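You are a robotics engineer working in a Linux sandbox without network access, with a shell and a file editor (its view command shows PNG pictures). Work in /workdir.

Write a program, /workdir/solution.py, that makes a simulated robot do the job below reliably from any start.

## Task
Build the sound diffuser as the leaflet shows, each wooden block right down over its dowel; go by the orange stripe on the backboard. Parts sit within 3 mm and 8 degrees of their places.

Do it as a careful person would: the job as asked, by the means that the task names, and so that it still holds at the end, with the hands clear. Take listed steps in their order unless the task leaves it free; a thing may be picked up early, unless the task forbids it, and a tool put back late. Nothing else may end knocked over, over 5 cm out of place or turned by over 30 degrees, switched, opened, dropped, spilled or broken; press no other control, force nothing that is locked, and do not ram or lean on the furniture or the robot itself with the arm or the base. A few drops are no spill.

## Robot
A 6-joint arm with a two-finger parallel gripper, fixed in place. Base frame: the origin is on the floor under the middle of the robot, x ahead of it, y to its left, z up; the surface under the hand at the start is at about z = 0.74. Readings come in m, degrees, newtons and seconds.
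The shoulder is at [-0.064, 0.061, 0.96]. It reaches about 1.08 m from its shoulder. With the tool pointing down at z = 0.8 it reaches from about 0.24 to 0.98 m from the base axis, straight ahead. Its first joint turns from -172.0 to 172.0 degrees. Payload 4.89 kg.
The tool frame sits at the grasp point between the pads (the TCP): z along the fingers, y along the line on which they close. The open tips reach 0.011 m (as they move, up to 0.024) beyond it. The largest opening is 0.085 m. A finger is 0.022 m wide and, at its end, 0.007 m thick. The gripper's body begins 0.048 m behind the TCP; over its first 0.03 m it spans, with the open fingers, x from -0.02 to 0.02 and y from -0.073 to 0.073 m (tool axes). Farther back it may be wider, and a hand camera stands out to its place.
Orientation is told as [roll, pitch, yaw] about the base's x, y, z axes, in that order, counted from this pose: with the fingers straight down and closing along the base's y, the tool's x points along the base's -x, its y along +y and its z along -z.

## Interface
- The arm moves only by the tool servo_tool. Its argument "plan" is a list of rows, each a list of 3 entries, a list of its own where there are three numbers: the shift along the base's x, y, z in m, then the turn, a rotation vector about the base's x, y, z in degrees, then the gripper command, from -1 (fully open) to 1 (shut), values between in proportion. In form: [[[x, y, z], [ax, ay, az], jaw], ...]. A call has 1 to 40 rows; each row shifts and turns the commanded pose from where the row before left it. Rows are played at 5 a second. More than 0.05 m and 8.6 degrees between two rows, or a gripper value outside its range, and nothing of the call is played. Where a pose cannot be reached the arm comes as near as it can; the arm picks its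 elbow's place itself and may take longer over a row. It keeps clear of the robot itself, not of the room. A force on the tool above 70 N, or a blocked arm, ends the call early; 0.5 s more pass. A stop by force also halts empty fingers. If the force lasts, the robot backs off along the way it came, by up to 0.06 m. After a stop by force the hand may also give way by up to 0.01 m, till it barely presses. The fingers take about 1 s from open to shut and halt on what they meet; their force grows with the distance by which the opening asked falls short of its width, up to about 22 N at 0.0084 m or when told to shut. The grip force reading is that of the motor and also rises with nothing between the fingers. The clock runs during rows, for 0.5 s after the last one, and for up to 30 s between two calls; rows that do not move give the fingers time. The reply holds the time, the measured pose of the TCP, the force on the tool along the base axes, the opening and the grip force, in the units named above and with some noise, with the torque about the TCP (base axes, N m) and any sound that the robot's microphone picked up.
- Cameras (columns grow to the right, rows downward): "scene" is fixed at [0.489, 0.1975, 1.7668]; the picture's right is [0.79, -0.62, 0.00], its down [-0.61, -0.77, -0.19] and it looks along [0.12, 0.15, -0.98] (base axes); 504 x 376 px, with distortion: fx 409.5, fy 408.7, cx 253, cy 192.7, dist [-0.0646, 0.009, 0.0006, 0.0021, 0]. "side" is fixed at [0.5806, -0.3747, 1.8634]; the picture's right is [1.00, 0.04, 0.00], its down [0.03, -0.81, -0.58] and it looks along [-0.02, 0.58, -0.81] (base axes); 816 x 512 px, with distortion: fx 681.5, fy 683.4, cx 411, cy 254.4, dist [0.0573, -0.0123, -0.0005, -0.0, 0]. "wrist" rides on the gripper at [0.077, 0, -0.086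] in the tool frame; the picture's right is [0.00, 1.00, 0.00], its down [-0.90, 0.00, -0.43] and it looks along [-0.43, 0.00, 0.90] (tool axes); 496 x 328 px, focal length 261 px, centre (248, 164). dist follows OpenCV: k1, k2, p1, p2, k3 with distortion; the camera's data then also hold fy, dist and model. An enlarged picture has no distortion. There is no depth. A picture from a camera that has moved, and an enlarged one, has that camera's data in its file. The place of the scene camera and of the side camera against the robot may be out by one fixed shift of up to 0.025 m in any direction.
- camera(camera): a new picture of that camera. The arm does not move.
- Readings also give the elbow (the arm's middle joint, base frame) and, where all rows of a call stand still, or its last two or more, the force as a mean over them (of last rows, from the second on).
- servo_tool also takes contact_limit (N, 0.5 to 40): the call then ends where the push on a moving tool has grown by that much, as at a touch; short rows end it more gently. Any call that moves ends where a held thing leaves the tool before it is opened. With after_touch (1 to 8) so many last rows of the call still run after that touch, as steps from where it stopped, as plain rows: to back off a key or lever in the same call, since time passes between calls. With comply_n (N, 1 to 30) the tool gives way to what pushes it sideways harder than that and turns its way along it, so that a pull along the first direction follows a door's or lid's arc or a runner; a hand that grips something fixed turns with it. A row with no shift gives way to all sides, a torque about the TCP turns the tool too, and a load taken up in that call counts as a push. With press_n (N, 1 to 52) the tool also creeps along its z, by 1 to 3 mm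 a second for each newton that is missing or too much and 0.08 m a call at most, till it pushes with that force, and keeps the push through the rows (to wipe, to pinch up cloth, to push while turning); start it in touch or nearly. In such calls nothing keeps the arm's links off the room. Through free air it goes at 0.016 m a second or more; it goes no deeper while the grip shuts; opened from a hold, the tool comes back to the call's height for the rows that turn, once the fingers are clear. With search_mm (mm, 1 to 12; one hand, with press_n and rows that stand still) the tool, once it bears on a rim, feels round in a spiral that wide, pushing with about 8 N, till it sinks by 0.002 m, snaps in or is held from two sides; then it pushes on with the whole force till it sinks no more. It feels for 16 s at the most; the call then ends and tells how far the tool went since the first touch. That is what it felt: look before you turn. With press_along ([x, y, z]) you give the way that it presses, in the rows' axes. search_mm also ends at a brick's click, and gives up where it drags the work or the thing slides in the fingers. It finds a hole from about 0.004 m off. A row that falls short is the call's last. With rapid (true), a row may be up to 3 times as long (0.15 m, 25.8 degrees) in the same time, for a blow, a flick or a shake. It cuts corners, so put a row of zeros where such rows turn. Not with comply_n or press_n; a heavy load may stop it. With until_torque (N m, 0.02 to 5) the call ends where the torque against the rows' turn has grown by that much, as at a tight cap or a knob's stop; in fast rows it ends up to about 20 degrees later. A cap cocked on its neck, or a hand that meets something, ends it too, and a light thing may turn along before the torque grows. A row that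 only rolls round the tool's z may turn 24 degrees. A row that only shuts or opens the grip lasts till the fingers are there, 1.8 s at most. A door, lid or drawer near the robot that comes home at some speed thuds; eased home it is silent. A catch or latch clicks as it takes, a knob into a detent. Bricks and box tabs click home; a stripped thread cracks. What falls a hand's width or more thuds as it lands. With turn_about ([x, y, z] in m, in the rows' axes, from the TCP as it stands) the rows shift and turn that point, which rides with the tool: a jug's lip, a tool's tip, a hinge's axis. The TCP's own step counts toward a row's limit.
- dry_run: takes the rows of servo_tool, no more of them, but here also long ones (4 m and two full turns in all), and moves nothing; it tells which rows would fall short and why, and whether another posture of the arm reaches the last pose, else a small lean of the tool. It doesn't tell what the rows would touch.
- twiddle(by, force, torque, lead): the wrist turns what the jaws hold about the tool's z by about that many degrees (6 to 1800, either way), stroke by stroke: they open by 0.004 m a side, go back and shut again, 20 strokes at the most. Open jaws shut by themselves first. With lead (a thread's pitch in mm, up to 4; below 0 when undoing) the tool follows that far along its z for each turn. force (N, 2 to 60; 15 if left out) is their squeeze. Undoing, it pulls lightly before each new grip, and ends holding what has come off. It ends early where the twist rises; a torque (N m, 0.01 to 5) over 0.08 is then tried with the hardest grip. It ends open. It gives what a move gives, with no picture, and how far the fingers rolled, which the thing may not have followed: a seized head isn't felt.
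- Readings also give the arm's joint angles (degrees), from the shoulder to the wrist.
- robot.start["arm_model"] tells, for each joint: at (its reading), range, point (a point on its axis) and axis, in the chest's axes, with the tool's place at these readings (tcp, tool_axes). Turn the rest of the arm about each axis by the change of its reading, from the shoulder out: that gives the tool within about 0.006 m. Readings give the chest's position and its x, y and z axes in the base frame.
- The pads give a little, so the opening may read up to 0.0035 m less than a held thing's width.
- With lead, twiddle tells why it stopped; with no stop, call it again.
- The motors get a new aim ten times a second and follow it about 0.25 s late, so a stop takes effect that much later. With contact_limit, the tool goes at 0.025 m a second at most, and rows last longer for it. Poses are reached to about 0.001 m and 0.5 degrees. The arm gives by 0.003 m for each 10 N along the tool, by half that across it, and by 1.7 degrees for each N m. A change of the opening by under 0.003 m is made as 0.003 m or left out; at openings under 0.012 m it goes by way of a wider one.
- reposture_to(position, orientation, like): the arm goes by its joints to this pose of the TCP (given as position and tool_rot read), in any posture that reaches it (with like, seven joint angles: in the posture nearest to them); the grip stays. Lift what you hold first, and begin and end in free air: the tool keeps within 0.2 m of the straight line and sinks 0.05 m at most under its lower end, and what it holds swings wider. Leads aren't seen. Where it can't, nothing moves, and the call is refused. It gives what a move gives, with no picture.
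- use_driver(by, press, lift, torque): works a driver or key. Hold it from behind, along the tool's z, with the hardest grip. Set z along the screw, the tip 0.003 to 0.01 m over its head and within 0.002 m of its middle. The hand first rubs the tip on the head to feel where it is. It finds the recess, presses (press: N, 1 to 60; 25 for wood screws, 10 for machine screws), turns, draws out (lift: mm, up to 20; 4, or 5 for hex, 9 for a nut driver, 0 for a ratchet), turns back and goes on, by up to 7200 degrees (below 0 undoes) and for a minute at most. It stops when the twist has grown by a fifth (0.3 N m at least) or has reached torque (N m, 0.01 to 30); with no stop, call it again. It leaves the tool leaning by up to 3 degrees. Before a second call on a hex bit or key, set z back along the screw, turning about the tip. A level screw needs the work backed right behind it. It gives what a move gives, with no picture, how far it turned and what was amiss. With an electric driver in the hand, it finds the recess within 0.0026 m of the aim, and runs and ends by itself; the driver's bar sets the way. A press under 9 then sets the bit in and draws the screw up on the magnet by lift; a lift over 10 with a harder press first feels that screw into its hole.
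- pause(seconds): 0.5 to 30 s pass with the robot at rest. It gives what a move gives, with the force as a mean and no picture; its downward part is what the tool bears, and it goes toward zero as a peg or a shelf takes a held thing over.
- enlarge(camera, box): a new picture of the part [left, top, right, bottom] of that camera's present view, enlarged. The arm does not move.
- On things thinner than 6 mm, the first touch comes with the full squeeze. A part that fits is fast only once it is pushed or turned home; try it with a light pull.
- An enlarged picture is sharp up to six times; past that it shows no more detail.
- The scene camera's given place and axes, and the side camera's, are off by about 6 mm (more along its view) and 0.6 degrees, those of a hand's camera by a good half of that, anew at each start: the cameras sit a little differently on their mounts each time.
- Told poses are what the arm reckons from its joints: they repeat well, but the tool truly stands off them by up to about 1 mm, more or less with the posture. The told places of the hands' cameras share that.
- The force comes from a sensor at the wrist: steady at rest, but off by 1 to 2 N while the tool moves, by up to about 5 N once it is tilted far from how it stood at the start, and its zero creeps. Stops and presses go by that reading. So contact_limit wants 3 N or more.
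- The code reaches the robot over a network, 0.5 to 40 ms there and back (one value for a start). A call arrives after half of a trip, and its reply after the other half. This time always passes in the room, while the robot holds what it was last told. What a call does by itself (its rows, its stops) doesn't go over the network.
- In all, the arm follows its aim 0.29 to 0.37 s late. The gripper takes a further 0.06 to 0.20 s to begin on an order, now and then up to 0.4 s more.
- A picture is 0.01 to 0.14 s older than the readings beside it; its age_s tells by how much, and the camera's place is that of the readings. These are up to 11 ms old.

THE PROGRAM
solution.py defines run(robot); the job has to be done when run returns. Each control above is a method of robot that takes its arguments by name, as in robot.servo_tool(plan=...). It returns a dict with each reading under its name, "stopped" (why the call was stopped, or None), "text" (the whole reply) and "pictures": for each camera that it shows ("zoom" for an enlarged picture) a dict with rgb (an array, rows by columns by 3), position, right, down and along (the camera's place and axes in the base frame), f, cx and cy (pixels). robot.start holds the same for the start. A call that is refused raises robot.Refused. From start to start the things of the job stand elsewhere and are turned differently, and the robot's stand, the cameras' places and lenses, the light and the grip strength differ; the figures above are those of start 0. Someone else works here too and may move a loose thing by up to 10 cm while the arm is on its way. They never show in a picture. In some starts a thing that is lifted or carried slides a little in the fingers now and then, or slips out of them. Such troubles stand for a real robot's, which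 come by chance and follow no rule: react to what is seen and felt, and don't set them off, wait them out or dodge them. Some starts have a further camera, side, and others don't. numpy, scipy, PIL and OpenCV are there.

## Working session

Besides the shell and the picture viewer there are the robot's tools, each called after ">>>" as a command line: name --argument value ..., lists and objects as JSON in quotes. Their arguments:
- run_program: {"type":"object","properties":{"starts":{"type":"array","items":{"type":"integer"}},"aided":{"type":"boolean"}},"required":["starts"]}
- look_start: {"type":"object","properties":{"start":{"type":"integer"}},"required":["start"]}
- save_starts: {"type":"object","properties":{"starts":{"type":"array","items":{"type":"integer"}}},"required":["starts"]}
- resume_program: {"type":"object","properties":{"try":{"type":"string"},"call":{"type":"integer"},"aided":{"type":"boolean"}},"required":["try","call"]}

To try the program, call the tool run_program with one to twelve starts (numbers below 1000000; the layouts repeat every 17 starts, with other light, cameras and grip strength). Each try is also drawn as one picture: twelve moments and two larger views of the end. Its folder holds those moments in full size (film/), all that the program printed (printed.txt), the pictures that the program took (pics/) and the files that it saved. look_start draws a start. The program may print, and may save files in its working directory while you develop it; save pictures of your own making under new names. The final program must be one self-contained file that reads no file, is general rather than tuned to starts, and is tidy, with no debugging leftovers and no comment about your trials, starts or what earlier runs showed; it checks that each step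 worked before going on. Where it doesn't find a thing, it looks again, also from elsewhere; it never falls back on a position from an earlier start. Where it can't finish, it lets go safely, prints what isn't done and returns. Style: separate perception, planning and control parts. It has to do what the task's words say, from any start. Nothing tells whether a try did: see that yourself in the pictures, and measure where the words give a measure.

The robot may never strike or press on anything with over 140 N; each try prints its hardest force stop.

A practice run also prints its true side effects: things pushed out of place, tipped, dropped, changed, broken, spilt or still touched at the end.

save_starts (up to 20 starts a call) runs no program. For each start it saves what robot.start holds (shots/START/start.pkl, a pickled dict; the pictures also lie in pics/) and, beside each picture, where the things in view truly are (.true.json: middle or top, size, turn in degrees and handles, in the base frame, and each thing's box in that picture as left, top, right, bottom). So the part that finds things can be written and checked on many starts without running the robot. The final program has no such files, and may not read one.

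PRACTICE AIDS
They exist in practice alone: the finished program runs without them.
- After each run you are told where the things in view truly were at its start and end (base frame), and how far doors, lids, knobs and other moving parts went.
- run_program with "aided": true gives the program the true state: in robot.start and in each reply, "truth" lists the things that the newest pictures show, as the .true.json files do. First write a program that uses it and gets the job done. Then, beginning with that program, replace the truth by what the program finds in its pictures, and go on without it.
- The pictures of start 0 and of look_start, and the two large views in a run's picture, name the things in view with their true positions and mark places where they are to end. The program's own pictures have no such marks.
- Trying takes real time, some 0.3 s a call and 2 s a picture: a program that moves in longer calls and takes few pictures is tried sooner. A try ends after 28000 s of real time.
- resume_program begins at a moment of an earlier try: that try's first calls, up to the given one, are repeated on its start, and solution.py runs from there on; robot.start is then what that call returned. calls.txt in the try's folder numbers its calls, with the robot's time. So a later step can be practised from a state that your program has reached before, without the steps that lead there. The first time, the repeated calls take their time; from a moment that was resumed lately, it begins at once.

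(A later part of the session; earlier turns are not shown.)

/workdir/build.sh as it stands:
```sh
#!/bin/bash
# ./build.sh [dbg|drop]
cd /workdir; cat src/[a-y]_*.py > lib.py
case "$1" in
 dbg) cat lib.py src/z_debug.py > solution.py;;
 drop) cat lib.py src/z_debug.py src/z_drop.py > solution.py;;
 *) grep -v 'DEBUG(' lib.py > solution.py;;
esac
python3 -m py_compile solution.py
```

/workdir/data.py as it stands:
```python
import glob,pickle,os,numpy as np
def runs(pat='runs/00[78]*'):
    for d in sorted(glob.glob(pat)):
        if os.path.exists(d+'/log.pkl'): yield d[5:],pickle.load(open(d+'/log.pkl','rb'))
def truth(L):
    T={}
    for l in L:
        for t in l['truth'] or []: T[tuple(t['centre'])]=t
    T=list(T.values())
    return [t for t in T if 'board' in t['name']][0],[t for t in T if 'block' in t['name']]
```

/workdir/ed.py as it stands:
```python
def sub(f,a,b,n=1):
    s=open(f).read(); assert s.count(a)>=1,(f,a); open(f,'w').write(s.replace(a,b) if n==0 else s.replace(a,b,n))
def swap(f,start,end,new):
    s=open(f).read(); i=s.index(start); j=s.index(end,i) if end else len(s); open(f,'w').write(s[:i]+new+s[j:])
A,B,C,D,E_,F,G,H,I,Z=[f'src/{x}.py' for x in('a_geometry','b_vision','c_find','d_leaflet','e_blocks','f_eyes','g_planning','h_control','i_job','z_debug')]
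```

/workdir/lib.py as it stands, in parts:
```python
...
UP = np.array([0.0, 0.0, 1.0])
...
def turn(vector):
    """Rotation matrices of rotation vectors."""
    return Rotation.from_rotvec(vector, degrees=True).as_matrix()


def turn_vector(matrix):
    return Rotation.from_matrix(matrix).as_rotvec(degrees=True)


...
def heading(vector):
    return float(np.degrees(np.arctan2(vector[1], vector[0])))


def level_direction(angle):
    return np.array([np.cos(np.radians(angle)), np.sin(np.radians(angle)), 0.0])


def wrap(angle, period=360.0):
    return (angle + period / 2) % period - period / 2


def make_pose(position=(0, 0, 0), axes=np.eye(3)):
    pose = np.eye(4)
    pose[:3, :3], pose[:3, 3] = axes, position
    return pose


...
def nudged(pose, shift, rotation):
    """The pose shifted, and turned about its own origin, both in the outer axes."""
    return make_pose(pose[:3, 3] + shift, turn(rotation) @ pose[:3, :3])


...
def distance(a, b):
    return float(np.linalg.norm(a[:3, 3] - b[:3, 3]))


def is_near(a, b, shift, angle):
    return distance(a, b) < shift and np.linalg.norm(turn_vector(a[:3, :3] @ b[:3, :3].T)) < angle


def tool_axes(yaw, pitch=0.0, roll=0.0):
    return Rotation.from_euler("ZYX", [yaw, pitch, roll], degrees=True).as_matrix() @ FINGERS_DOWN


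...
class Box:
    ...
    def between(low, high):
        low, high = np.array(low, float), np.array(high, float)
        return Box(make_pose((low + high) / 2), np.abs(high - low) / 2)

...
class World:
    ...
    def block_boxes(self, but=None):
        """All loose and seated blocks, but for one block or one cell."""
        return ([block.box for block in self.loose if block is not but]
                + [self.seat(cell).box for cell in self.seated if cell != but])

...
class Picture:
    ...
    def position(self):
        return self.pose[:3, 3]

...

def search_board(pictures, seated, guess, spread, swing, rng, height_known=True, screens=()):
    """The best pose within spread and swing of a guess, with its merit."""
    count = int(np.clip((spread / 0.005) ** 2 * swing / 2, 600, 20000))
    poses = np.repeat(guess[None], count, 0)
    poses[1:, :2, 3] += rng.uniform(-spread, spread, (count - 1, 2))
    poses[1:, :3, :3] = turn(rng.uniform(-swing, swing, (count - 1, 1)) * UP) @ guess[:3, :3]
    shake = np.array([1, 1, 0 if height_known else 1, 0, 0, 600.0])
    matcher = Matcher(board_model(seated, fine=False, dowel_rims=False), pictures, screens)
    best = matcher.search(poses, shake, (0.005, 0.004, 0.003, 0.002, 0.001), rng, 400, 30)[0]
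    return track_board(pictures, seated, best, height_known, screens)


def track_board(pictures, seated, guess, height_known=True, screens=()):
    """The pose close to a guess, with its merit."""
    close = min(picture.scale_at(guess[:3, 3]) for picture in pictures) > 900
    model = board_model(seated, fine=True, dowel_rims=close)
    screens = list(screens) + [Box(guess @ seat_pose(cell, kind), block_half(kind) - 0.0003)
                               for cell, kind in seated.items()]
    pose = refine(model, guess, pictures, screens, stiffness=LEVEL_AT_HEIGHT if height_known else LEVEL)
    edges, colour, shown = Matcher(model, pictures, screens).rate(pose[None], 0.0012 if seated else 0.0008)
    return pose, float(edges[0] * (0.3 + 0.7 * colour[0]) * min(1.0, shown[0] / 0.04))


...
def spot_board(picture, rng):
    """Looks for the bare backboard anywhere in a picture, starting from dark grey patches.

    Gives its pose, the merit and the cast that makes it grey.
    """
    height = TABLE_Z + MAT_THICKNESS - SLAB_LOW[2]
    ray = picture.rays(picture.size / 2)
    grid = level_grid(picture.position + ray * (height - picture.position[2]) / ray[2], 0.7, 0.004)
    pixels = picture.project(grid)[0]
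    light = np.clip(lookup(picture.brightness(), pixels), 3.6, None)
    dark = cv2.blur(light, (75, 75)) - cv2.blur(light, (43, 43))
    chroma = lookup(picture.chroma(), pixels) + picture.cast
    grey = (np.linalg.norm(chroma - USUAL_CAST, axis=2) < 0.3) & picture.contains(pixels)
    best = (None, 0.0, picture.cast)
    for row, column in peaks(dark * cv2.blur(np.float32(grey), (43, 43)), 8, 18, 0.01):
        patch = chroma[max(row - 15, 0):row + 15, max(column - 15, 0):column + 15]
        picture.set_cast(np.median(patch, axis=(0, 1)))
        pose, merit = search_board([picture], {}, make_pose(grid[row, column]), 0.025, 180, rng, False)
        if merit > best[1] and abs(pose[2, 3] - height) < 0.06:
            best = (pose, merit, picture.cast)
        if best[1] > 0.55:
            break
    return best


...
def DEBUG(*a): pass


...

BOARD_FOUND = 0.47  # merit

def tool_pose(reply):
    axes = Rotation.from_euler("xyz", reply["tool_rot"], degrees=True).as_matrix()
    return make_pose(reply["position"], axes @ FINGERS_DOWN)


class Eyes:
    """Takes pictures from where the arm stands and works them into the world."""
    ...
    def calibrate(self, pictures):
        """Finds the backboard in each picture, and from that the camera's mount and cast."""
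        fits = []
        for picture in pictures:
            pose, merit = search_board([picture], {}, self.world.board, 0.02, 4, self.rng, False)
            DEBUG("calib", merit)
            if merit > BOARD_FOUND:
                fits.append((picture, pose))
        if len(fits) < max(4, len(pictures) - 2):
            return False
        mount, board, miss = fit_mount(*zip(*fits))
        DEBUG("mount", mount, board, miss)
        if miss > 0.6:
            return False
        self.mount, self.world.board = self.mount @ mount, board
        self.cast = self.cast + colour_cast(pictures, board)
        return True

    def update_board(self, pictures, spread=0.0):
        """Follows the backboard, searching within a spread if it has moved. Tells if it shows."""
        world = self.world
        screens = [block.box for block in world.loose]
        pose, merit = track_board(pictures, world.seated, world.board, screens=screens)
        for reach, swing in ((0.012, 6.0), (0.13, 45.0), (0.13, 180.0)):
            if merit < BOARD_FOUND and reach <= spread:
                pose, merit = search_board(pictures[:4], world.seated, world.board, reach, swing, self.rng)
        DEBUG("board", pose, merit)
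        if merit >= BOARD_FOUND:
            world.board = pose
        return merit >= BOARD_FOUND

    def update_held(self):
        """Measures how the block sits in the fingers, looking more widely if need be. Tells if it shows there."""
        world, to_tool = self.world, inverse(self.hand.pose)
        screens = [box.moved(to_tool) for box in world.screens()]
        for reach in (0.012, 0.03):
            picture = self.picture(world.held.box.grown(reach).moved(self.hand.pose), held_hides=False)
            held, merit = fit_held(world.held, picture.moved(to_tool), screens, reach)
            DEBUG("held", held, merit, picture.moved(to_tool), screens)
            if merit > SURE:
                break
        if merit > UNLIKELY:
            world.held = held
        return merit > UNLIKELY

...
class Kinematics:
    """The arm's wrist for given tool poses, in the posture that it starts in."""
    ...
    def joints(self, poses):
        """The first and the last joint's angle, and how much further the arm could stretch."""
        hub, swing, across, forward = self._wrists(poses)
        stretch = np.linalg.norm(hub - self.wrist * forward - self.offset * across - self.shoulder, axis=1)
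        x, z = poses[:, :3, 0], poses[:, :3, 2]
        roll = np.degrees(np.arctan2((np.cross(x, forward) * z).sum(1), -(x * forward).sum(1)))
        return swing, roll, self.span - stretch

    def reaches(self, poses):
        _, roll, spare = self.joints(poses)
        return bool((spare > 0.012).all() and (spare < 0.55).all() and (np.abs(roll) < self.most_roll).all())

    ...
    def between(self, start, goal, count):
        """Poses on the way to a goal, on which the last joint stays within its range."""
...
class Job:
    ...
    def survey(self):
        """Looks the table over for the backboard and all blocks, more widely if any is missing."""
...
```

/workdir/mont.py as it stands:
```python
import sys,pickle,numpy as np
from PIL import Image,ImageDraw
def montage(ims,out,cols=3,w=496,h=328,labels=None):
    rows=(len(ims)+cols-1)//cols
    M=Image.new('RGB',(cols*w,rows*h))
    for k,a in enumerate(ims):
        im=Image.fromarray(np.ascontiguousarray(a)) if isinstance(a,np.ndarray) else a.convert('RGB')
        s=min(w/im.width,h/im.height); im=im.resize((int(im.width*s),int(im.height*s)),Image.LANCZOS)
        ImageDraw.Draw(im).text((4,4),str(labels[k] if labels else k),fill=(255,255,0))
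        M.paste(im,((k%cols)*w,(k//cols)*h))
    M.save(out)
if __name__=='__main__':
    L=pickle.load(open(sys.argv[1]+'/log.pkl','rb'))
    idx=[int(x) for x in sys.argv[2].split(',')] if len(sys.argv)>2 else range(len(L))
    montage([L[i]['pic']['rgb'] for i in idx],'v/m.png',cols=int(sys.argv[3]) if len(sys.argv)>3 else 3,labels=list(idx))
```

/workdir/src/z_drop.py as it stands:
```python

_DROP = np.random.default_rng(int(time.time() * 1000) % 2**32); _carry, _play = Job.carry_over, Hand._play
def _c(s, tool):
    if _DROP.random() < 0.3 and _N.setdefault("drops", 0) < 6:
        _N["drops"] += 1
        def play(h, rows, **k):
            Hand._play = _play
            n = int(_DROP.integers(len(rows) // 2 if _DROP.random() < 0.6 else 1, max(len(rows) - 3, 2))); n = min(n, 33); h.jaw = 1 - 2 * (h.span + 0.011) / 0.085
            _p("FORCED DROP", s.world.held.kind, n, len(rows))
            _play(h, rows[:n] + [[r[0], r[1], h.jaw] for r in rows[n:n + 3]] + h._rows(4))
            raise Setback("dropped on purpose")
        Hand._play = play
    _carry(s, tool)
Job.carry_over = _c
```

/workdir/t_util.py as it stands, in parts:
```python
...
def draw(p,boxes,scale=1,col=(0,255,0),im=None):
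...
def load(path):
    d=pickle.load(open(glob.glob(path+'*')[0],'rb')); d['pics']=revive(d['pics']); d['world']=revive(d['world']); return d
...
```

```bash
cd /workdir; python3 - <<'E'
from ed import *
sub(F,'BOARD_FOUND = 0.47  # merit','BOARD_FOUND, BOARD_STAYS = 0.47, 0.38  # merits: of a new place, and of the old one where none is better')
swap(F,'        pose, merit = track_board(pictures, world.seated, world.board, screens=screens)','    def update_held(','''        pose, merit = track_board(pictures, world.seated, world.board, screens)
        for reach, swing in ((0.012, 6.0), (0.13, 45.0), (0.13, 180.0)):
            if merit < BOARD_FOUND and reach <= spread:
                other = search_board(pictures[:4], world.seated, world.board, reach, swing, self.rng, screens)
                pose, merit = max((pose, merit), other, key=lambda fit: fit[1])
        DEBUG("board", pose, merit)
        if merit < (BOARD_STAYS if is_near(pose, world.board, 0.0015, 1.0) else BOARD_FOUND):
            return False
        world.board = pose
        return True

''')
sub(C,'rng, height_known=True, screens=()):','rng, screens=(), height_known=True):')
sub(C,'return track_board(pictures, seated, best, height_known, screens)','return track_board(pictures, seated, best, screens, height_known)')
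sub(C,'def track_board(pictures, seated, guess, height_known=True, screens=()):','def track_board(pictures, seated, guess, screens=(), height_known=True):')
sub(C,'''        pose, merit = search_board([picture], {}, make_pose(grid[row, column]), 0.025, 180, rng, False)''','''        pose, merit = search_board([picture], {}, make_pose(grid[row, column]), 0.025, 180, rng, height_known=False)''')
sub(F,'0.02, 4, self.rng, False)','0.02, 4, self.rng, height_known=False)')
E
./build.sh dbg; grep -n "search_board(\|track_board(" src/*.py | cut -c1-150; cat > /tmp/s.py <<'E'
import sys; sys.path.insert(0,'/workdir')
from t_util import *
import time
rng=np.random.default_rng(1); bad=0;n=0
for f in sorted(glob.glob('runs/02[14]*/d*survey.pkl'))[::3]:
    d=load(f[:-4]); w=d['world']; true=w.board
    w.board=nudged(true,level_direction(rng.uniform(0,360))*rng.uniform(.02,.1),UP*rng.uniform(-30,30))
    P=sorted(d['pics'],key=lambda p:np.linalg.norm(p.position-w.board[:3,3]))
    e=Eyes.__new__(Eyes); e.world=w; e.rng=rng; t=time.time()
    ok=e.update_board(P[:6],0.2); n+=1
    if not ok or not is_near(w.board,true,0.002,1): bad+=1; print(f,len(w.seated),ok,round(distance(w.board,true)*1000,1),round(wrap(heading(w.board[:3,0])-heading(true[:3,0])),1),round(time.time()-t,1))
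print(bad,n)
E
python3 /tmp/s.py
```

```text
src/c_find.py:11:def search_board(pictures, seated, guess, spread, swing, rng, screens=(), height_known=True):
src/c_find.py:20:    return track_board(pictures, seated, best, screens, height_known)
src/c_find.py:23:def track_board(pictures, seated, guess, screens=(), height_known=True):
src/c_find.py:68:        pose, merit = search_board([picture], {}, make_pose(grid[row, column]), 0.025, 180, rng, height_known=False)
src/f_eyes.py:61:            pose, merit = search_board([picture], {}, self.world.board, 0.02, 4, self.rng, height_known=False)
src/f_eyes.py:79:        pose, merit = track_board(pictures, world.seated, world.board, screens)
src/f_eyes.py:82:                other = search_board(pictures[:4], world.seated, world.board, reach, swing, self.rng, screens)
0 22
```

```bash
cd /workdir; ./build.sh drop
```

```text
(no output)
```

>>> run_program --starts '[77,78,79,80,81,82]' --aided true

```text
start 77: the program ran to its end; ended at 1570 s after 793 calls; force stops 0; side effects: none; picture: runs/025_start77/film.png
truly, at the start (base frame, m): diffuser backboard middle [0.658, 0.446, 0.766], turned -45.0 degrees; diffuser block middle [0.457, 0.484, 0.763], turned -29.0 degrees; diffuser block middle [0.719, 0.203, 0.763], turned -79.0 degrees; diffuser block middle [0.784, 0.154, 0.763], turned -105.0 degrees; diffuser block middle [0.384, 0.605, 0.776], turned -42.0 degrees; diffuser block middle [0.416, 0.526, 0.763], turned 132.0 degrees; diffuser block middle [0.741, 0.27, 0.776], turned 133.0 degrees; diffuser block middle [0.598, 0.601, 0.776], turned -2.0 degrees; diffuser block middle [0.861, 0.3, 0.776], turned 122.0 degrees; diffuser block middle [0.881, 0.237, 0.788], turned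 -54.0 degrees; diffuser block middle [0.478, 0.674, 0.788], turned 110.0 degrees; diffuser block middle [0.503, 0.614, 0.788], turned -47.0 degrees; diffuser block middle [0.806, 0.357, 0.788], turned -70.0 degrees; diffuser block middle [0.889, 0.355, 0.801], turned -43.0 degrees; diffuser block middle [0.945, 0.3, 0.801], turned -46.0 degrees; diffuser block middle [0.512, 0.733, 0.801], turned -43.0 degrees
truly, at the end (base frame, m): diffuser backboard middle [0.658, 0.447, 0.766], turned -45.0 degrees; diffuser block middle [0.718, 0.478, 0.781], turned -135.0 degrees; diffuser block middle [0.605, 0.421, 0.781], turned -45.0 degrees; diffuser block middle [0.633, 0.506, 0.781], turned -135.0 degrees; diffuser block middle [0.661, 0.478, 0.794], turned -45.0 degrees; diffuser block middle [0.661, 0.365, 0.781], turned -45.0 degrees; diffuser block middle [0.746, 0.45, 0.794], turned 45.0 degrees; diffuser block middle [0.661, 0.422, 0.794], turned 45.0 degrees; diffuser block middle [0.576, 0.449, 0.794], turned -45.0 degrees; diffuser block middle [0.633, 0.449, 0.806], turned -45.0 degrees; diffuser block middle [0.633, 0.392, 0.806], turned 45.0 degrees; diffuser block middle [0.718, 0.421, 0.806], turned 135.0 degrees; diffuser block middle [0.661, 0.534, 0.806], turned -45.0 degrees; diffuser block middle [0.689, 0.393, 0.819], turned 45.0 degrees; diffuser block middle [0.605, 0.478, 0.819], turned 135.0 degrees; diffuser block middle [0.689, 0.449, 0.819], turned -135.0 degrees
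Looking again, since dropped on purpose.
Looking again, since dropped on purpose.
Looking again, since dropped on purpose.
Looking again, since dropped on purpose.
Looking again, since dropped on purpose.
Looking again, since dropped on purpose.
Looking again, since a block isn't where it was.
Done: all blocks are down on their dowels as the leaflet shows.

start 78: the program ran to its end; ended at 1524 s after 760 calls; force stops 0; side effects: none; picture: runs/025_start78/film.png
truly, at the start (base frame, m): diffuser backboard middle [0.623, 0.411, 0.766], turned -45.0 degrees; diffuser block middle [0.46, 0.46, 0.763], turned -49.0 degrees; diffuser block middle [0.727, 0.192, 0.763], turned -43.0 degrees; diffuser block middle [0.753, 0.139, 0.763], turned -123.0 degrees; diffuser block middle [0.366, 0.581, 0.776], turned -32.0 degrees; diffuser block middle [0.404, 0.515, 0.763], turned -38.0 degrees; diffuser block middle [0.675, 0.233, 0.776], turned 142.0 degrees; diffuser block middle [0.541, 0.555, 0.776], turned -132.0 degrees; diffuser block middle [0.779, 0.25, 0.776], turned -126.0 degrees; diffuser block middle [0.829, 0.181, 0.788], turned -140.0 degrees; diffuser block middle [0.431, 0.663, 0.788], turned -42.0 degrees; diffuser block middle [0.492, 0.594, 0.788], turned 16.0 degrees; diffuser block middle [0.712, 0.312, 0.788], turned -91.0 degrees; diffuser block middle [0.834, 0.303, 0.801], turned -139.0 degrees; diffuser block middle [0.885, 0.249, 0.801], turned -33.0 degrees; diffuser block middle [0.492, 0.689, 0.801], turned 107.0 degrees
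truly, at the end (base frame, m): diffuser backboard middle [0.623, 0.411, 0.766], turned -45.0 degrees; diffuser block middle [0.597, 0.47, 0.781], turned -45.0 degrees; diffuser block middle [0.627, 0.329, 0.781], turned -44.0 degrees; diffuser block middle [0.683, 0.442, 0.781], turned 135.0 degrees; diffuser block middle [0.626, 0.442, 0.794], turned -45.0 degrees; diffuser block middle [0.569, 0.386, 0.781], turned 46.0 degrees; diffuser block middle [0.626, 0.385, 0.794], turned 135.0 degrees; diffuser block middle [0.541, 0.413, 0.794], turned 135.0 degrees; diffuser block middle [0.711, 0.414, 0.794], turned -135.0 degrees; diffuser block middle [0.683, 0.385, 0.806], turned 135.0 degrees; diffuser block middle [0.626, 0.499, 0.806], turned -45.0 degrees; diffuser block middle [0.598, 0.357, 0.806], turned -45.0 degrees; diffuser block middle [0.598, 0.414, 0.806], turned 135.0 degrees; diffuser block middle [0.655, 0.47, 0.819], turned -135.0 degrees; diffuser block middle [0.654, 0.413, 0.819], turned -135.0 degrees; diffuser block middle [0.654, 0.357, 0.819], turned -45.0 degrees
Looking again, since dropped on purpose.
Looking again, since dropped on purpose.
Looking again, since dropped on purpose.
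Looking again, since dropped on purpose.
Looking again, since dropped on purpose.
Looking again, since dropped on purpose.
Done: all blocks are down on their dowels as the leaflet shows.

start 79: the program ran to its end; ended at 3676 s after 1624 calls; force stops 0; side effects: none; picture: runs/025_start79/film.png
truly, at the start (base frame, m): diffuser backboard middle [0.517, 0.446, 0.766], turned -45.0 degrees; diffuser block middle [0.339, 0.418, 0.76], turned -46.0 degrees; diffuser block middle [0.637, 0.247, 0.763], turned -178.0 degrees; diffuser block middle [0.64, 0.156, 0.763], turned -76.0 degrees; diffuser block middle [0.228, 0.621, 0.776], turned -133.0 degrees; diffuser block middle [0.283, 0.502, 0.763], turned -130.0 degrees; diffuser block middle [0.566, 0.283, 0.776], turned -51.0 degrees; diffuser block middle [0.417, 0.559, 0.776], turned -47.0 degrees; diffuser block middle [0.684, 0.291, 0.776], turned -49.0 degrees; diffuser block middle [0.711, 0.225, 0.788], turned 168.0 degrees; diffuser block middle [0.272, 0.66, 0.788], turned 120.0 degrees; diffuser block middle [0.344, 0.578, 0.788], turned 92.0 degrees; diffuser block middle [0.612, 0.344, 0.788], turned -16.0 degrees; diffuser block middle [0.748, 0.355, 0.801], turned -43.0 degrees; diffuser block middle [0.799, 0.313, 0.801], turned 140.0 degrees; diffuser block middle [0.361, 0.713, 0.801], turned 168.0 degrees
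truly, at the end (base frame, m): diffuser backboard middle [0.517, 0.446, 0.766], turned -45.0 degrees; diffuser block middle [0.52, 0.364, 0.781], turned 47.0 degrees; diffuser block middle [0.492, 0.506, 0.781], turned -135.0 degrees; diffuser block middle [0.576, 0.477, 0.781], turned -135.0 degrees; diffuser block middle [0.605, 0.45, 0.794], turned 45.0 degrees; diffuser block middle [0.463, 0.421, 0.781], turned 135.0 degrees; diffuser block middle [0.52, 0.421, 0.794], turned -45.0 degrees; diffuser block middle [0.52, 0.478, 0.794], turned -135.0 degrees; diffuser block middle [0.436, 0.449, 0.794], turned -45.0 degrees; diffuser block middle [0.577, 0.42, 0.806], turned -45.0 degrees; diffuser block middle [0.52, 0.533, 0.806], turned 45.0 degrees; diffuser block middle [0.492, 0.392, 0.806], turned 135.0 degrees; diffuser block middle [0.492, 0.449, 0.806], turned -45.0 degrees; diffuser block middle [0.549, 0.449, 0.819], turned -135.0 degrees; diffuser block middle [0.549, 0.393, 0.819], turned 45.0 degrees; diffuser block middle [0.464, 0.477, 0.819], turned 45.0 degrees
Looking again, since dropped on purpose.
Looking again, since dropped on purpose.
Looking again, since dropped on purpose.
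Looking again, since dropped on purpose.
Looking again, since dropped on purpose.
Looking again, since the arm didn't get where it should.
Looking again, since the arm didn't get where it should.
Looking again, since the arm didn't get where it should.
Looking again, since the arm didn't get where it should.
Looking again, since the arm didn't get where it should.
Looking again, since the arm didn't get where it should.
Looking again, since the arm didn't get where it should.
Looking again, since the arm didn't get where it should.
Looking again, since the arm didn't get where it should.
Looking again, since the arm didn't get where it should.
Looking again, since the arm didn't get where it should.
Looking again, since the arm didn't get where it should.
Looking again, since the arm didn't get where it should.
Looking again, since the arm didn't get where it should.
Looking again, since the arm didn't get where it should.
Looking again, since the arm didn't get where it should.
Looking again, since dropped on purpose.
Done: all blocks are down on their dowels as the leaflet shows.

start 80: the program ran to its end; ended at 1411 s after 742 calls; force stops 0; side effects: none; picture: runs/025_start80/film.png
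truly, at the start (base frame, m): diffuser backboard middle [0.585, 0.578, 0.766], turned -45.0 degrees; diffuser block middle [0.43, 0.65, 0.763], turned 175.0 degrees; diffuser block middle [0.652, 0.321, 0.763], turned -8.0 degrees; diffuser block middle [0.696, 0.273, 0.763], turned -48.0 degrees; diffuser block middle [0.296, 0.706, 0.776], turned 176.0 degrees; diffuser block middle [0.368, 0.683, 0.763], turned -38.0 degrees; diffuser block middle [0.633, 0.414, 0.776], turned -52.0 degrees; diffuser block middle [0.487, 0.691, 0.776], turned -48.0 degrees; diffuser block middle [0.752, 0.421, 0.776], turned -49.0 degrees; diffuser block middle [0.79, 0.372, 0.788], turned 7.0 degrees; diffuser block middle [0.377, 0.802, 0.788], turned -51.0 degrees; diffuser block middle [0.432, 0.746, 0.788], turned -47.0 degrees; diffuser block middle [0.717, 0.527, 0.788], turned 151.0 degrees; diffuser block middle [0.814, 0.474, 0.801], turned -42.0 degrees; diffuser block middle [0.878, 0.436, 0.801], turned 171.0 degrees; diffuser block middle [0.429, 0.875, 0.801], turned 19.0 degrees
truly, at the end (base frame, m): diffuser backboard middle [0.586, 0.578, 0.766], turned -45.0 degrees; diffuser block middle [0.645, 0.608, 0.781], turned -45.0 degrees; diffuser block middle [0.532, 0.553, 0.781], turned -135.0 degrees; diffuser block middle [0.561, 0.637, 0.781], turned -46.0 degrees; diffuser block middle [0.588, 0.552, 0.794], turned 134.0 degrees; diffuser block middle [0.588, 0.495, 0.781], turned 132.0 degrees; diffuser block middle [0.589, 0.609, 0.794], turned -45.0 degrees; diffuser block middle [0.674, 0.58, 0.794], turned -135.0 degrees; diffuser block middle [0.504, 0.581, 0.794], turned -45.0 degrees; diffuser block middle [0.561, 0.524, 0.806], turned -45.0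 degrees; diffuser block middle [0.645, 0.552, 0.806], turned 135.0 degrees; diffuser block middle [0.56, 0.581, 0.806], turned -136.0 degrees; diffuser block middle [0.59, 0.665, 0.806], turned 45.0 degrees; diffuser block middle [0.618, 0.637, 0.819], turned -45.0 degrees; diffuser block middle [0.616, 0.524, 0.819], turned -46.0 degrees; diffuser block middle [0.532, 0.61, 0.819], turned -135.0 degrees
Looking again, since dropped on purpose.
Looking again, since dropped on purpose.
Looking again, since dropped on purpose.
Looking again, since dropped on purpose.
Looking again, since dropped on purpose.
Looking again, since dropped on purpose.
Looking again, since the block has left the fingers.
Done: all blocks are down on their dowels as the leaflet shows.

start 81: the program ran to its end; ended at 1417 s after 737 calls; force stops 0; side effects: none; picture: runs/025_start81/film.png
truly, at the start (base frame, m): diffuser backboard middle [0.729, 0.446, 0.766], turned -45.0 degrees; diffuser block middle [0.568, 0.472, 0.763], turned 30.0 degrees; diffuser block middle [0.762, 0.198, 0.759], turned -129.0 degrees; diffuser block middle [0.828, 0.161, 0.763], turned -92.0 degrees; diffuser block middle [0.432, 0.552, 0.776], turned 43.0 degrees; diffuser block middle [0.506, 0.533, 0.763], turned 137.0 degrees; diffuser block middle [0.788, 0.299, 0.776], turned 121.0 degrees; diffuser block middle [0.629, 0.559, 0.776], turned -47.0 degrees; diffuser block middle [0.867, 0.252, 0.776], turned -151.0 degrees; diffuser block middle [0.936, 0.192, 0.788], turned 63.0 degrees; diffuser block middle [0.496, 0.647, 0.788], turned 15.0 degrees; diffuser block middle [0.574, 0.614, 0.788], turned -47.0 degrees; diffuser block middle [0.839, 0.371, 0.788],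 turned -166.0 degrees; diffuser block middle [0.938, 0.315, 0.801], turned 160.0 degrees; diffuser block middle [1.015, 0.3, 0.801], turned -46.0 degrees; diffuser block middle [0.583, 0.733, 0.801], turned -43.0 degrees
truly, at the end (base frame, m): diffuser backboard middle [0.729, 0.446, 0.766], turned -45.0 degrees; diffuser block middle [0.703, 0.505, 0.781], turned -45.0 degrees; diffuser block middle [0.788, 0.477, 0.781], turned 45.0 degrees; diffuser block middle [0.565, 0.53, 0.763], turned -74.0 degrees; diffuser block middle [0.731, 0.421, 0.794], turned 45.0 degrees; diffuser block middle [0.676, 0.421, 0.781], turned 45.0 degrees; diffuser block middle [0.648, 0.449, 0.794], turned 45.0 degrees; diffuser block middle [0.733, 0.477, 0.794], turned -135.0 degrees; diffuser block middle [0.816, 0.449, 0.794], turned -135.0 degrees; diffuser block middle [0.732, 0.533, 0.806], turned 46.0 degrees; diffuser block middle [0.789, 0.421, 0.806], turned -45.0 degrees; diffuser block middle [0.704, 0.449, 0.806], turned -44.0 degrees; diffuser block middle [0.703, 0.392, 0.806], turned 46.0 degrees; diffuser block middle [0.76, 0.392, 0.819], turned -45.0 degrees; diffuser block middle [0.675, 0.477, 0.819], turned 45.0 degrees; diffuser block middle [0.761, 0.506, 0.819], turned -45.0 degrees
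Looking again, since dropped on purpose.
Looking again, since dropped on purpose.
Looking again, since dropped on purpose.
Looking again, since dropped on purpose.
Looking again, since dropped on purpose.
Looking again, since dropped on purpose.
Not done: these blocks aren't on their dowels: 1 cream.

start 82: the program ran to its end; ended at 1795 s after 842 calls; force stops 0; side effects: none; picture: runs/025_start82/film.png
truly, at the start (base frame, m): diffuser backboard middle [0.588, 0.446, 0.766], turned -45.0 degrees; diffuser block middle [0.441, 0.484, 0.763], turned 134.0 degrees; diffuser block middle [0.699, 0.27, 0.763], turned 89.0 degrees; diffuser block middle [0.725, 0.151, 0.763], turned 88.0 degrees; diffuser block middle [0.354, 0.591, 0.776], turned 46.0 degrees; diffuser block middle [0.336, 0.493, 0.761], turned -8.0 degrees; diffuser block middle [0.607, 0.26, 0.776], turned -148.0 degrees; diffuser block middle [0.515, 0.566, 0.776], turned -76.0 degrees; diffuser block middle [0.767, 0.247, 0.776], turned 42.0 degrees; diffuser block middle [0.837, 0.257, 0.788], turned 128.0 degrees; diffuser block middle [0.37, 0.663, 0.788], turned 65.0 degrees; diffuser block middle [0.433, 0.614, 0.788], turned -47.0 degrees; diffuser block middle [0.747, 0.401, 0.788], turned 73.0 degrees; diffuser block middle [0.819, 0.355, 0.801], turned -43.0 degrees; diffuser block middle [0.874, 0.3, 0.801], turned -46.0 degrees; diffuser block middle [0.445, 0.762, 0.801], turned -167.0 degrees
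truly, at the end (base frame, m): diffuser backboard middle [0.588, 0.446, 0.766], turned -45.0 degrees; diffuser block middle [0.591, 0.364, 0.781], turned -135.0 degrees; diffuser block middle [0.647, 0.477, 0.781], turned 135.0 degrees; diffuser block middle [0.562, 0.505, 0.781], turned 45.0 degrees; diffuser block middle [0.506, 0.449, 0.794], turned 135.0 degrees; diffuser block middle [0.534, 0.421, 0.781], turned 135.0 degrees; diffuser block middle [0.676, 0.449, 0.794], turned -135.0 degrees; diffuser block middle [0.591, 0.478, 0.794], turned -135.0 degrees; diffuser block middle [0.591, 0.422, 0.794], turned -45.0 degrees; diffuser block middle [0.562, 0.393, 0.806], turned 45.0 degrees; diffuser block middle [0.647, 0.421, 0.806], turned -45.0 degrees; diffuser block middle [0.59, 0.534, 0.806], turned -45.0 degrees; diffuser block middle [0.562, 0.449, 0.806], turned -45.0 degrees; diffuser block middle [0.618, 0.393, 0.819], turned 135.0 degrees; diffuser block middle [0.534, 0.477, 0.819], turned -135.0 degrees; diffuser block middle [0.618, 0.449, 0.819], turned 135.0 degrees
Looking again, since dropped on purpose.
Looking again, since the block has left the fingers.
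Looking again, since dropped on purpose.
Looking again, since dropped on purpose.
Looking again, since dropped on purpose.
Looking again, since a block isn't where it was.
Looking again, since a block isn't where it was.
Looking again, since dropped on purpose.
Looking again, since dropped on purpose.
Looking again, since the block has left the fingers.
Looking again, since the block has left the fingers.
Done: all blocks are down on their dowels as the leaflet shows.
```

```bash
cd /workdir; rm -rf runs/025*/pics; grep "PLAN\|SETBACK\|STOPPED\|residual\|    cream\|plan none\|makeshift\|dump.*setback" runs/025_start79/dbg.txt | awk '/SETBACK the arm/{n++} n<3' | tail -16 | cut -c1-230; echo; grep "PLAN\|SETBACK\|survey: \|    cream\|plan none\|makeshift\|dump.*survey\|hole cream" runs/025_start81/dbg.txt | grep -v "SETBACK dropped" | cut -c1-110 | uniq | sed -n '1,200p' | grep -v "^\[49\]\|PLAN [otb]" | tail -42
```

```text
[386] PLAN orange [330.03 395.85 759.95] tilt90 pitch38 open0.046 cost11.8 cpu78
[406] STOPPED stopped in row 9: contact [0.4259, 0.44, 0.8322] [-0.2, 0.5, -1.0] [-0.1, -0.03, -0.01] 0.0384
[412] residual [ 0.3  -0.4  -2.51] [-0.45  0.11  0.02] {}
[414] PLAN teal [271.73 659.49 789.27] tilt0 pitch0 open0.055999999999999994 cost0.1 cpu80
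[435] PLAN teal [710.7  225.   789.27] tilt0 pitch0 open0.055999999999999994 cost0.2 cpu81
[456] PLAN teal [611.74 343.62 789.46] tilt0 pitch0 open0.055999999999999994 cost0.2 cpu82
[477] PLAN teal [343.68 577.5  789.11] tilt0 pitch0 open0.055999999999999994 cost0.3 cpu83
[487] SETBACK dropped on purpose
[487] dump 10 setback
[545] residual [-2.46  5.95  1.38] [-0.09  0.32 -0.11] {}
[545] SETBACK the arm didn't get where it should
[545] dump 13 setback
[602] residual [-3.    7.77  2.51] [ 0.08  0.21 -0.34] {}
[602] SETBACK the arm didn't get where it should
[602] dump 16 setback
[659] residual [-2.65  4.57  0.68] [-0.23  0.25 -0.49] {}

[76] PLAN cream [827.92 159.9  764.83] tilt0 pitch0 open0.055999999999999994 cost1.3 cpu17
[97] PLAN cream [505.91 532.41 764.48] tilt0 pitch0 open0.055999999999999994 cost1.3 cpu19
[121] PLAN cream [761.89 197.83 760.06] tilt20 pitch0 open0.055999999999999994 cost2.0 cpu21
[340] survey: missing [0, 0, 0, 0] mat [326. 698.  11.] 45 cpu39
[340] dump 3 survey
[376] survey: missing [0, 0, 0, 0] mat [326. 702.  11.] 45 cpu45
[376] dump 5 survey
[409] survey: missing [0, 0, 0, 0] mat [326. 702.  11.] 45 cpu51
[409] dump 7 survey
[489] survey: missing [0, 0, 0, 0] mat [326. 702.  11.] 45 cpu67
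[489] dump 9 survey
[520] survey: missing [0, 0, 0, 0] mat [326. 698.  11.] 45 cpu79
[520] dump 11 survey
[551] survey: missing [0, 0, 0, 0] mat [326. 698.  11.] 45 cpu85
[551] dump 13 survey
[551] plan none
[551] makeshift cream 504 [np.float64(5.2), np.float64(5.3), np.float64(6.4), np.float64(7.0), np.float64(7.5)
[589] survey: missing [0, 0, 0, 0] mat [326. 698.  11.] 45 cpu92
[589] dump 14 survey
```

```bash
cd /workdir; sed -n '/^\[487\]/,/^\[603\]/p' runs/025_start79/dbg.txt | grep -v "seated\|hole" | cut -c1-130 | awk '!/seed/ || (++n<=5)' | head -30; echo; sed -n '/^\[551\]/,$p' runs/025_start81/dbg.txt | grep -v "held\|lineup\|board m\|grip\|block m" | awk '!/seated/ || $0 !~ /m0.[5-9]/' | cut -c1-150 | head -30;  cat > /tmp/s.py <<'E'
import sys; sys.path.insert(0,'/workdir')
from t_util import *
d=load('runs/025_start79/d13'); w=d['world']; T=d['tool']; K=Kinematics(d['start'])
print(T.round(3),K.joints(T[None]),[(b.kind,b.centre) for b in w.loose],w.held)
ims=[draw(p,w.block_boxes()) for p in d['pics'][-2:]]
d=load('runs/025_start81/d13'); w=d['world']; print([(b.kind,b.centre,b.tilt) for b in w.loose],w.seated)
P=d['pics']; idx=sorted(range(len(P)),key=lambda i:np.linalg.norm(P[i].position[:2]-w.board[:2,3]))[:2]
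ims+=[draw(P[i],w.block_boxes()) for i in idx]; montage(ims,'v/m.png',cols=2,labels=range(4))
E
python3 /tmp/s.py
```

```text
[487] SETBACK dropped on purpose
[487] dump 10 setback
[508] board m0.63 moved [0.36 0.23] 0.05
[508] seed teal [247.68 769.09 754.89] v0.56 m0.31 tilt79 err[-21.52 126.01 -35.35] tilt1
[508] seed teal [143.68 777.09 754.89] v0.51 m0.30 tilt89 err[-107.08  126.68  -27.13] tilt1
[508] seed teal [167.68 985.09 754.89] v0.42 m0.31 tilt41 err[-189.05  256.43  -50.65] tilt0
[508] seed teal [183.68 849.09 860.89] v0.42 m0.28 tilt91 err[-73.07 168.38 -20.81] tilt1
[508] seed teal [247.68 753.09 785.89] v0.52 m0.27 tilt3 err[-30.18 108.47 -10.01] tilt1
[508] survey: missing [0, 0, 1, 0] mat [326. 702.  11.] 45 cpu95
[508] dump 11 survey
[544] board m0.68 moved [-0.18  0.12] -0.02
[544] survey: missing [0, 0, 0, 0] mat [326. 702.  11.] 45 cpu107
[544]     teal [185.8  350.92 759.8 ] tilt90 err[-0.2  -0.08  0.8 ] tilt90
[544] dump 12 survey
[545] residual [-2.46  5.95  1.38] [-0.09  0.32 -0.11] {}
[545] SETBACK the arm didn't get where it should
[545] dump 13 setback
[565] board m0.64 moved [ 0.27 -0.03] 0.04
[565] survey: missing [0, 0, 1, 0] mat [326. 702.  11.] 45 cpu119
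[565] dump 14 survey
[601] board m0.68 moved [-0.19  0.02] -0.03
[601] survey: missing [0, 0, 0, 0] mat [326. 702.  11.] 45 cpu131
[601]     teal [185.79 350.82 759.66] tilt90 err[-0.21 -0.18  0.66] tilt90
[601] dump 15 survey
[602] residual [-3.    7.77  2.51] [ 0.08  0.21 -0.34] {}
[602] SETBACK the arm didn't get where it should
[602] dump 16 setback
[622] board m0.65 moved [ 0.15 -0.02] 0.03
[622] survey: missing [0, 0, 1, 0] mat [326. 702.  11.] 45 cpu143
[622] dump 17 survey

[551] seed brown [819.66 320.62 768.97] v0.67 m0.78 tilt90 err[40.9   7.28  0.91] tilt90
[551] survey: missing [0, 0, 0, 0] mat [326. 698.  11.] 45 cpu85
[551]     brown [854.89 303.28 770.93] tilt90 err[40.89  7.28  0.93] tilt90
[551] dump 13 survey
[551] plan none
[551] makeshift cream 504 [np.float64(5.2), np.float64(5.3), np.float64(6.4), np.float64(7.0), np.float64(7.5)] 6
[566] STOPPED stopped in row 10: contact [0.5576, 0.5551, 0.7831] [2.1, -1.4, 2.6] [0.4, 0.31, -0.18] 0.0383
[589] survey: missing [0, 0, 0, 0] mat [326. 698.  11.] 45 cpu92
[589]     brown [854.82 303.3  771.17] tilt90 err[40.82  7.3   1.17] tilt90
[589] dump 14 survey
[589] PLAN brown [581.95 732.11 801.52] tilt0 pitch8 open0.055999999999999994 cost1.2 cpu92
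[607] lowered 1.0 [-0.9  0.8  2.6]
[610] PLAN brown [936.89 314.82 802.52] tilt0 pitch23 open0.055999999999999994 cost3.4 cpu94
[628] lowered 0.3 [-1.3  0.3 -0.3]
[631] PLAN brown [1014.4  299.5  802.2] tilt0 pitch38 open0.055999999999999994 cost5.6 cpu95
[659] lowered 0.6 [-3.4  0.7  3.5]
[661] residual [-0.1   0.   -2.23] [0. 0. 0.] {}
[663] PLAN brown [854.82 303.3  771.17] tilt90 pitch75 open0.055999999999999994 cost69.8 cpu98
[674] residual [ 1.95  1.16 -1.24] [ 0.21 -0.17  0.11] {}
[679] STOPPED stopped in row 9: contact [0.8173, 0.2449, 0.7945] [-0.7, 0.6, -0.6] [-0.04, -0.04, 0.0] 0.0383
[682] PLAN brown [815.89 247.7  771.97] tilt91 pitch45 open0.055999999999999994 cost36.3 cpu105
[697] residual [-0.16 -0.25  2.46] [ 0.06 -0.27  0.02] {'contact_limit': 4}
[700] PLAN brown [783.21 244.22 801.53] tilt0 pitch0 open0.055999999999999994 cost0.2 cpu106
[725] lowered 1.0 [-0.4 -0.3  3.7]
[737] END cpu110
[[-0.47 -0.88  0.09  0.17]
 [-0.88  0.48  0.05  0.35]
 [-0.09 -0.05 -0.99  0.94]
 [ 0.    0.    0.    1.  ]] (array([52.85]), array([-8.93]), array([0.51])) [('brown', array([0.36, 0.71, 0.8 ])), ('brown', array([0.43, 0.68, 0.8 ])), ('brown', array([0.8 , 0.31, 0.8 ])), ('brown', array([0.75, 0.35, 0.8 ])), ('teal', array([0.19, 0.35, 0.76]))] None
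[('brown', array([0.58, 0.73, 0.8 ]), 0.00011459347208369784), ('brown', array([0.94, 0.31, 0.8 ]), 0.00011459665254114654), ('brown', array([1.01, 0.3 , 0.8 ]), 0.00011459347208369784), ('brown', array([0.85, 0.3 , 0.77]), 90.00000000703471), ('cream', array([0.73, 0.36, 0.78]), 0.00011459347208369784)] {(0, 2): 'cream', (1, 0): 'cream', (2, 3): 'cream', (1, 2): 'orange', (2, 1): 'orange', (0, 0): 'orange', (3, 3): 'orange', (3, 2): 'teal', (1, 1): 'teal', (2, 0): 'teal', (0, 3): 'teal'}
```

View /workdir/v/m.png

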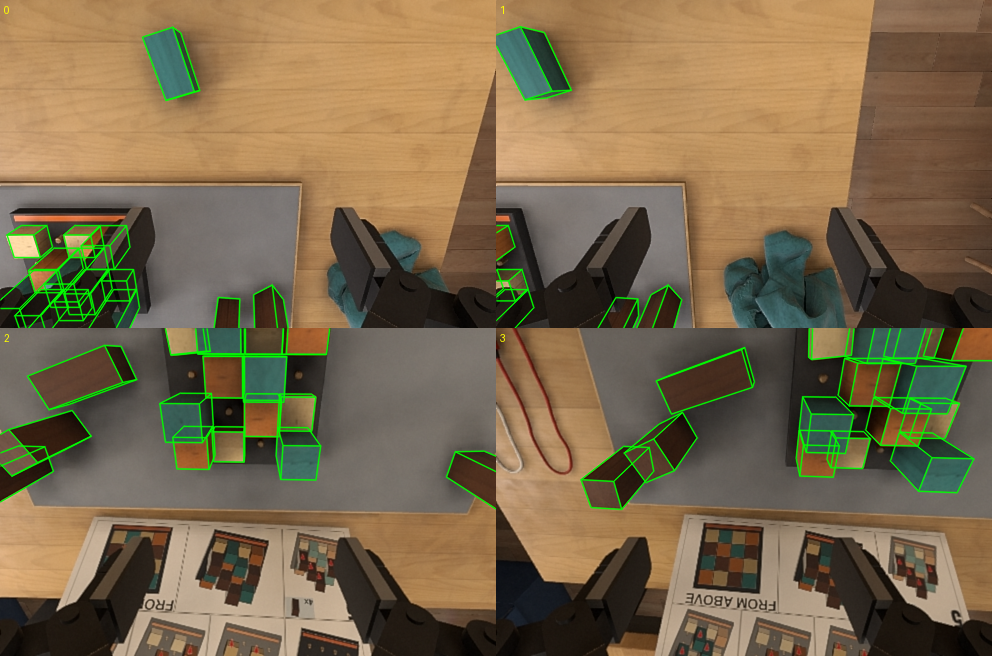

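```bash
cd /workdir; grep "seated (3, 0)" runs/025_start81/dbg.txt; python3 - <<'E'
import glob,re,numpy as np
R=[]
for d in sorted(glob.glob('runs/0[12][1-9]*')):
    try: T=open(d+'/dbg.txt').read()
    except: continue
    for n,c,m,s,v in re.findall(r'\[(\d+)\] seated (\(.*?\)) m(\S+) shown(\S+) \[(.*)\]',T):
        v=list(map(float,v.split())); 
        if float(s)>.5 and float(m)>.42: R.append((d[5:],n,c,m,*v))
print(len(R))
for r in R:
    if r[4]>2.0 or r[5]>3 or r[6]>3.0 or r[7]>4: print(r)
E
cat > solution.py <<'E'
def run(robot):
    print(robot.start["text"][:420])
    r = robot.pause(seconds=2); print(r["text"][:200])
E
```

```text
[96] seated (3, 0) m0.95 shown1.00 [0.49 1.57 0.31 0.27]
[340] seated (3, 0) m0.71 shown4.44 [0.31 1.17 0.7  0.58]
[376] seated (3, 0) m0.69 shown4.11 [0.06 1.09 0.6  0.26]
[409] seated (3, 0) m0.70 shown4.22 [0.2  1.16 0.59 0.6 ]
[489] seated (3, 0) m0.72 shown4.34 [0.12 0.98 0.67 0.4 ]
[520] seated (3, 0) m0.71 shown4.04 [0.33 0.93 0.53 0.34]
[551] seated (3, 0) m0.68 shown4.21 [0.77 0.98 5.19 0.08]
3151
('014_start21', '350', '(2, 3)', '0.61', 0.61, 0.83, 10.0, 0.16)
('018_start65', '667', '(0, 3)', '0.70', 0.45, 0.54, 5.79, 0.11)
('018_start76', '557', '(3, 0)', '0.68', 0.73, 0.6, 6.08, 0.53)
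('019_start17', '316', '(1, 2)', '0.71', 0.38, 0.37, 6.43, 0.51)
('025_start81', '551', '(3, 0)', '0.68', 0.77, 0.98, 5.19, 0.08)
```

>>> resume_program --try "025_start79" --call 545 --aided true

```text
start 79: the program ran to its end; ended at 1113 s after 1 calls; force stops 0; side effects: none; picture: runs/026_start79/film.png
truly, at the start (base frame, m): diffuser backboard middle [0.517, 0.446, 0.766], turned -45.0 degrees; diffuser block middle [0.339, 0.418, 0.76], turned -46.0 degrees; diffuser block middle [0.637, 0.247, 0.763], turned -178.0 degrees; diffuser block middle [0.64, 0.156, 0.763], turned -76.0 degrees; diffuser block middle [0.228, 0.621, 0.776], turned -133.0 degrees; diffuser block middle [0.283, 0.502, 0.763], turned -130.0 degrees; diffuser block middle [0.566, 0.283, 0.776], turned -51.0 degrees; diffuser block middle [0.417, 0.559, 0.776], turned -47.0 degrees; diffuser block middle [0.684, 0.291, 0.776], turned -49.0 degrees; diffuser block middle [0.711, 0.225, 0.788], turned 168.0 degrees; diffuser block middle [0.272, 0.66, 0.788], turned 120.0 degrees; diffuser block middle [0.344, 0.578, 0.788], turned 92.0 degrees; diffuser block middle [0.612, 0.344, 0.788], turned -16.0 degrees; diffuser block middle [0.748, 0.355, 0.801], turned -43.0 degrees; diffuser block middle [0.799, 0.313, 0.801], turned 140.0 degrees; diffuser block middle [0.361, 0.713, 0.801], turned 168.0 degrees
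truly, at the end (base frame, m): diffuser backboard middle [0.517, 0.446, 0.766], turned -45.0 degrees; diffuser block middle [0.52, 0.364, 0.781], turned 48.0 degrees; diffuser block middle [0.492, 0.506, 0.781], turned -135.0 degrees; diffuser block middle [0.576, 0.477, 0.781], turned -135.0 degrees; diffuser block middle [0.605, 0.45, 0.794], turned 45.0 degrees; diffuser block middle [0.463, 0.421, 0.781], turned 135.0 degrees; diffuser block middle [0.52, 0.421, 0.794], turned -45.0 degrees; diffuser block middle [0.52, 0.478, 0.794], turned -135.0 degrees; diffuser block middle [0.436, 0.449, 0.794], turned -45.0 degrees; diffuser block middle [0.577, 0.42, 0.806], turned -45.0 degrees; diffuser block middle [0.52, 0.533, 0.806], turned 45.0 degrees; diffuser block middle [0.186, 0.351, 0.759], turned 151.0 degrees; diffuser block middle [0.492, 0.449, 0.806], turned -45.0 degrees; diffuser block middle [0.748, 0.355, 0.801], turned -43.0 degrees; diffuser block middle [0.799, 0.313, 0.801], turned 140.0 degrees; diffuser block middle [0.361, 0.713, 0.801], turned 168.0 degrees
time: 1110.8
position: [0.1686, 0.3505, 0.9452]
tool_rot: [-2.9, -5.0, 61.8]
contact_force: [-0.8, -0.4, -0.1]
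torque: [0.0, -0.15, 0.01]
width: 0.0851
grasp_force: 0.0
joint angles: [52.8, -16.3, 0.0, 135.5, 124.6, 92.1, -8.9]
elbow: [-0.0179, -0.0909, 1.3681]
out of reach, approached as far as the arm can: row 14 (row 14: the arm would meet the robot's body; short by 0.006 m and 0.0 degrees)
joints allow a turn abo
time: 1113.3
position: [0.1685, 0.3506, 0.9452]
tool_rot: [-2.9, -5.0, 61.8]
contact_force: [-0.7, -0.4, 0.2]
mean force: [-0.77, -0.3, 0.05]
torque: [0.0, -0.14, 0.01]
width: 0.0851
grasp_force: 0.0
```

```bash
cd /workdir; rm -rf runs/026*/pics
cp lib.py solution.py; cat >> solution.py <<'E'

def DEBUG(*a): pass
def run(robot):
    import pickle
    K=Kinematics(robot.start); T0=tool_pose(robot.start); rng=np.random.default_rng(0); out=[]
    while len(out)<260:
        az=rng.uniform(-5,85); p=np.r_[K.shoulder[:2],0]+level_direction(az)*rng.uniform(.25,.55)+UP*rng.choice([.77,.82,.9,.95,1.05,1.15])
        T=make_pose(p,turn(level_direction(rng.uniform(0,360))*rng.choice([0,0,10,25,45,52]))@tool_axes(az+rng.uniform(-120,120)))
        if not K.reaches(T[None]): continue
        rows=[];last=T0
        for q in K.between(T0,T,6):
            rows.append([(q[:3,3]-last[:3,3]).tolist(),turn_vector(q[:3,:3]@last[:3,:3].T).tolist(),-1]); last=q
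        r=robot.dry_run(plan=rows); out.append((T,r["text"]))
    print(r.keys()); pickle.dump((out,{k:v for k,v in robot.start.items() if k!='pictures'}),open('dry.pkl','wb'))
E
```

```text
(no output)
```

>>> run_program --starts '[79]' --aided true

```text
start 79: the program ran to its end; ended at 3 s after 260 calls; force stops 0; side effects: none; picture: runs/027_start79/film.png
truly, at the start (base frame, m): diffuser backboard middle [0.517, 0.446, 0.766], turned -45.0 degrees; diffuser block middle [0.339, 0.418, 0.76], turned -46.0 degrees; diffuser block middle [0.637, 0.247, 0.763], turned -178.0 degrees; diffuser block middle [0.64, 0.156, 0.763], turned -76.0 degrees; diffuser block middle [0.228, 0.621, 0.776], turned -133.0 degrees; diffuser block middle [0.283, 0.502, 0.763], turned -130.0 degrees; diffuser block middle [0.566, 0.283, 0.776], turned -51.0 degrees; diffuser block middle [0.417, 0.559, 0.776], turned -47.0 degrees; diffuser block middle [0.684, 0.291, 0.776], turned -49.0 degrees; diffuser block middle [0.711, 0.225, 0.788], turned 168.0 degrees; diffuser block middle [0.272, 0.66, 0.788], turned 120.0 degrees; diffuser block middle [0.344, 0.578, 0.788], turned 92.0 degrees; diffuser block middle [0.612, 0.344, 0.788], turned -16.0 degrees; diffuser block middle [0.748, 0.355, 0.801], turned -43.0 degrees; diffuser block middle [0.799, 0.313, 0.801], turned 140.0 degrees; diffuser block middle [0.361, 0.713, 0.801], turned 168.0 degrees
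truly, at the end (base frame, m): diffuser backboard middle [0.517, 0.446, 0.766], turned -45.0 degrees; diffuser block middle [0.339, 0.418, 0.76], turned -46.0 degrees; diffuser block middle [0.637, 0.247, 0.763], turned -178.0 degrees; diffuser block middle [0.64, 0.156, 0.763], turned -76.0 degrees; diffuser block middle [0.228, 0.621, 0.776], turned -133.0 degrees; diffuser block middle [0.283, 0.502, 0.763], turned -130.0 degrees; diffuser block middle [0.566, 0.283, 0.776], turned -51.0 degrees; diffuser block middle [0.417, 0.559, 0.776], turned -47.0 degrees; diffuser block middle [0.684, 0.291, 0.776], turned -49.0 degrees; diffuser block middle [0.711, 0.225, 0.788], turned 168.0 degrees; diffuser block middle [0.272, 0.66, 0.788], turned 120.0 degrees; diffuser block middle [0.344, 0.578, 0.788], turned 92.0 degrees; diffuser block middle [0.612, 0.344, 0.788], turned -16.0 degrees; diffuser block middle [0.748, 0.355, 0.801], turned -43.0 degrees; diffuser block middle [0.799, 0.313, 0.801], turned 140.0 degrees; diffuser block middle [0.361, 0.713, 0.801], turned 168.0 degrees
dict_keys(['stopped', 'text', 'every row is in reach', 'truth', 'pictures'])
```

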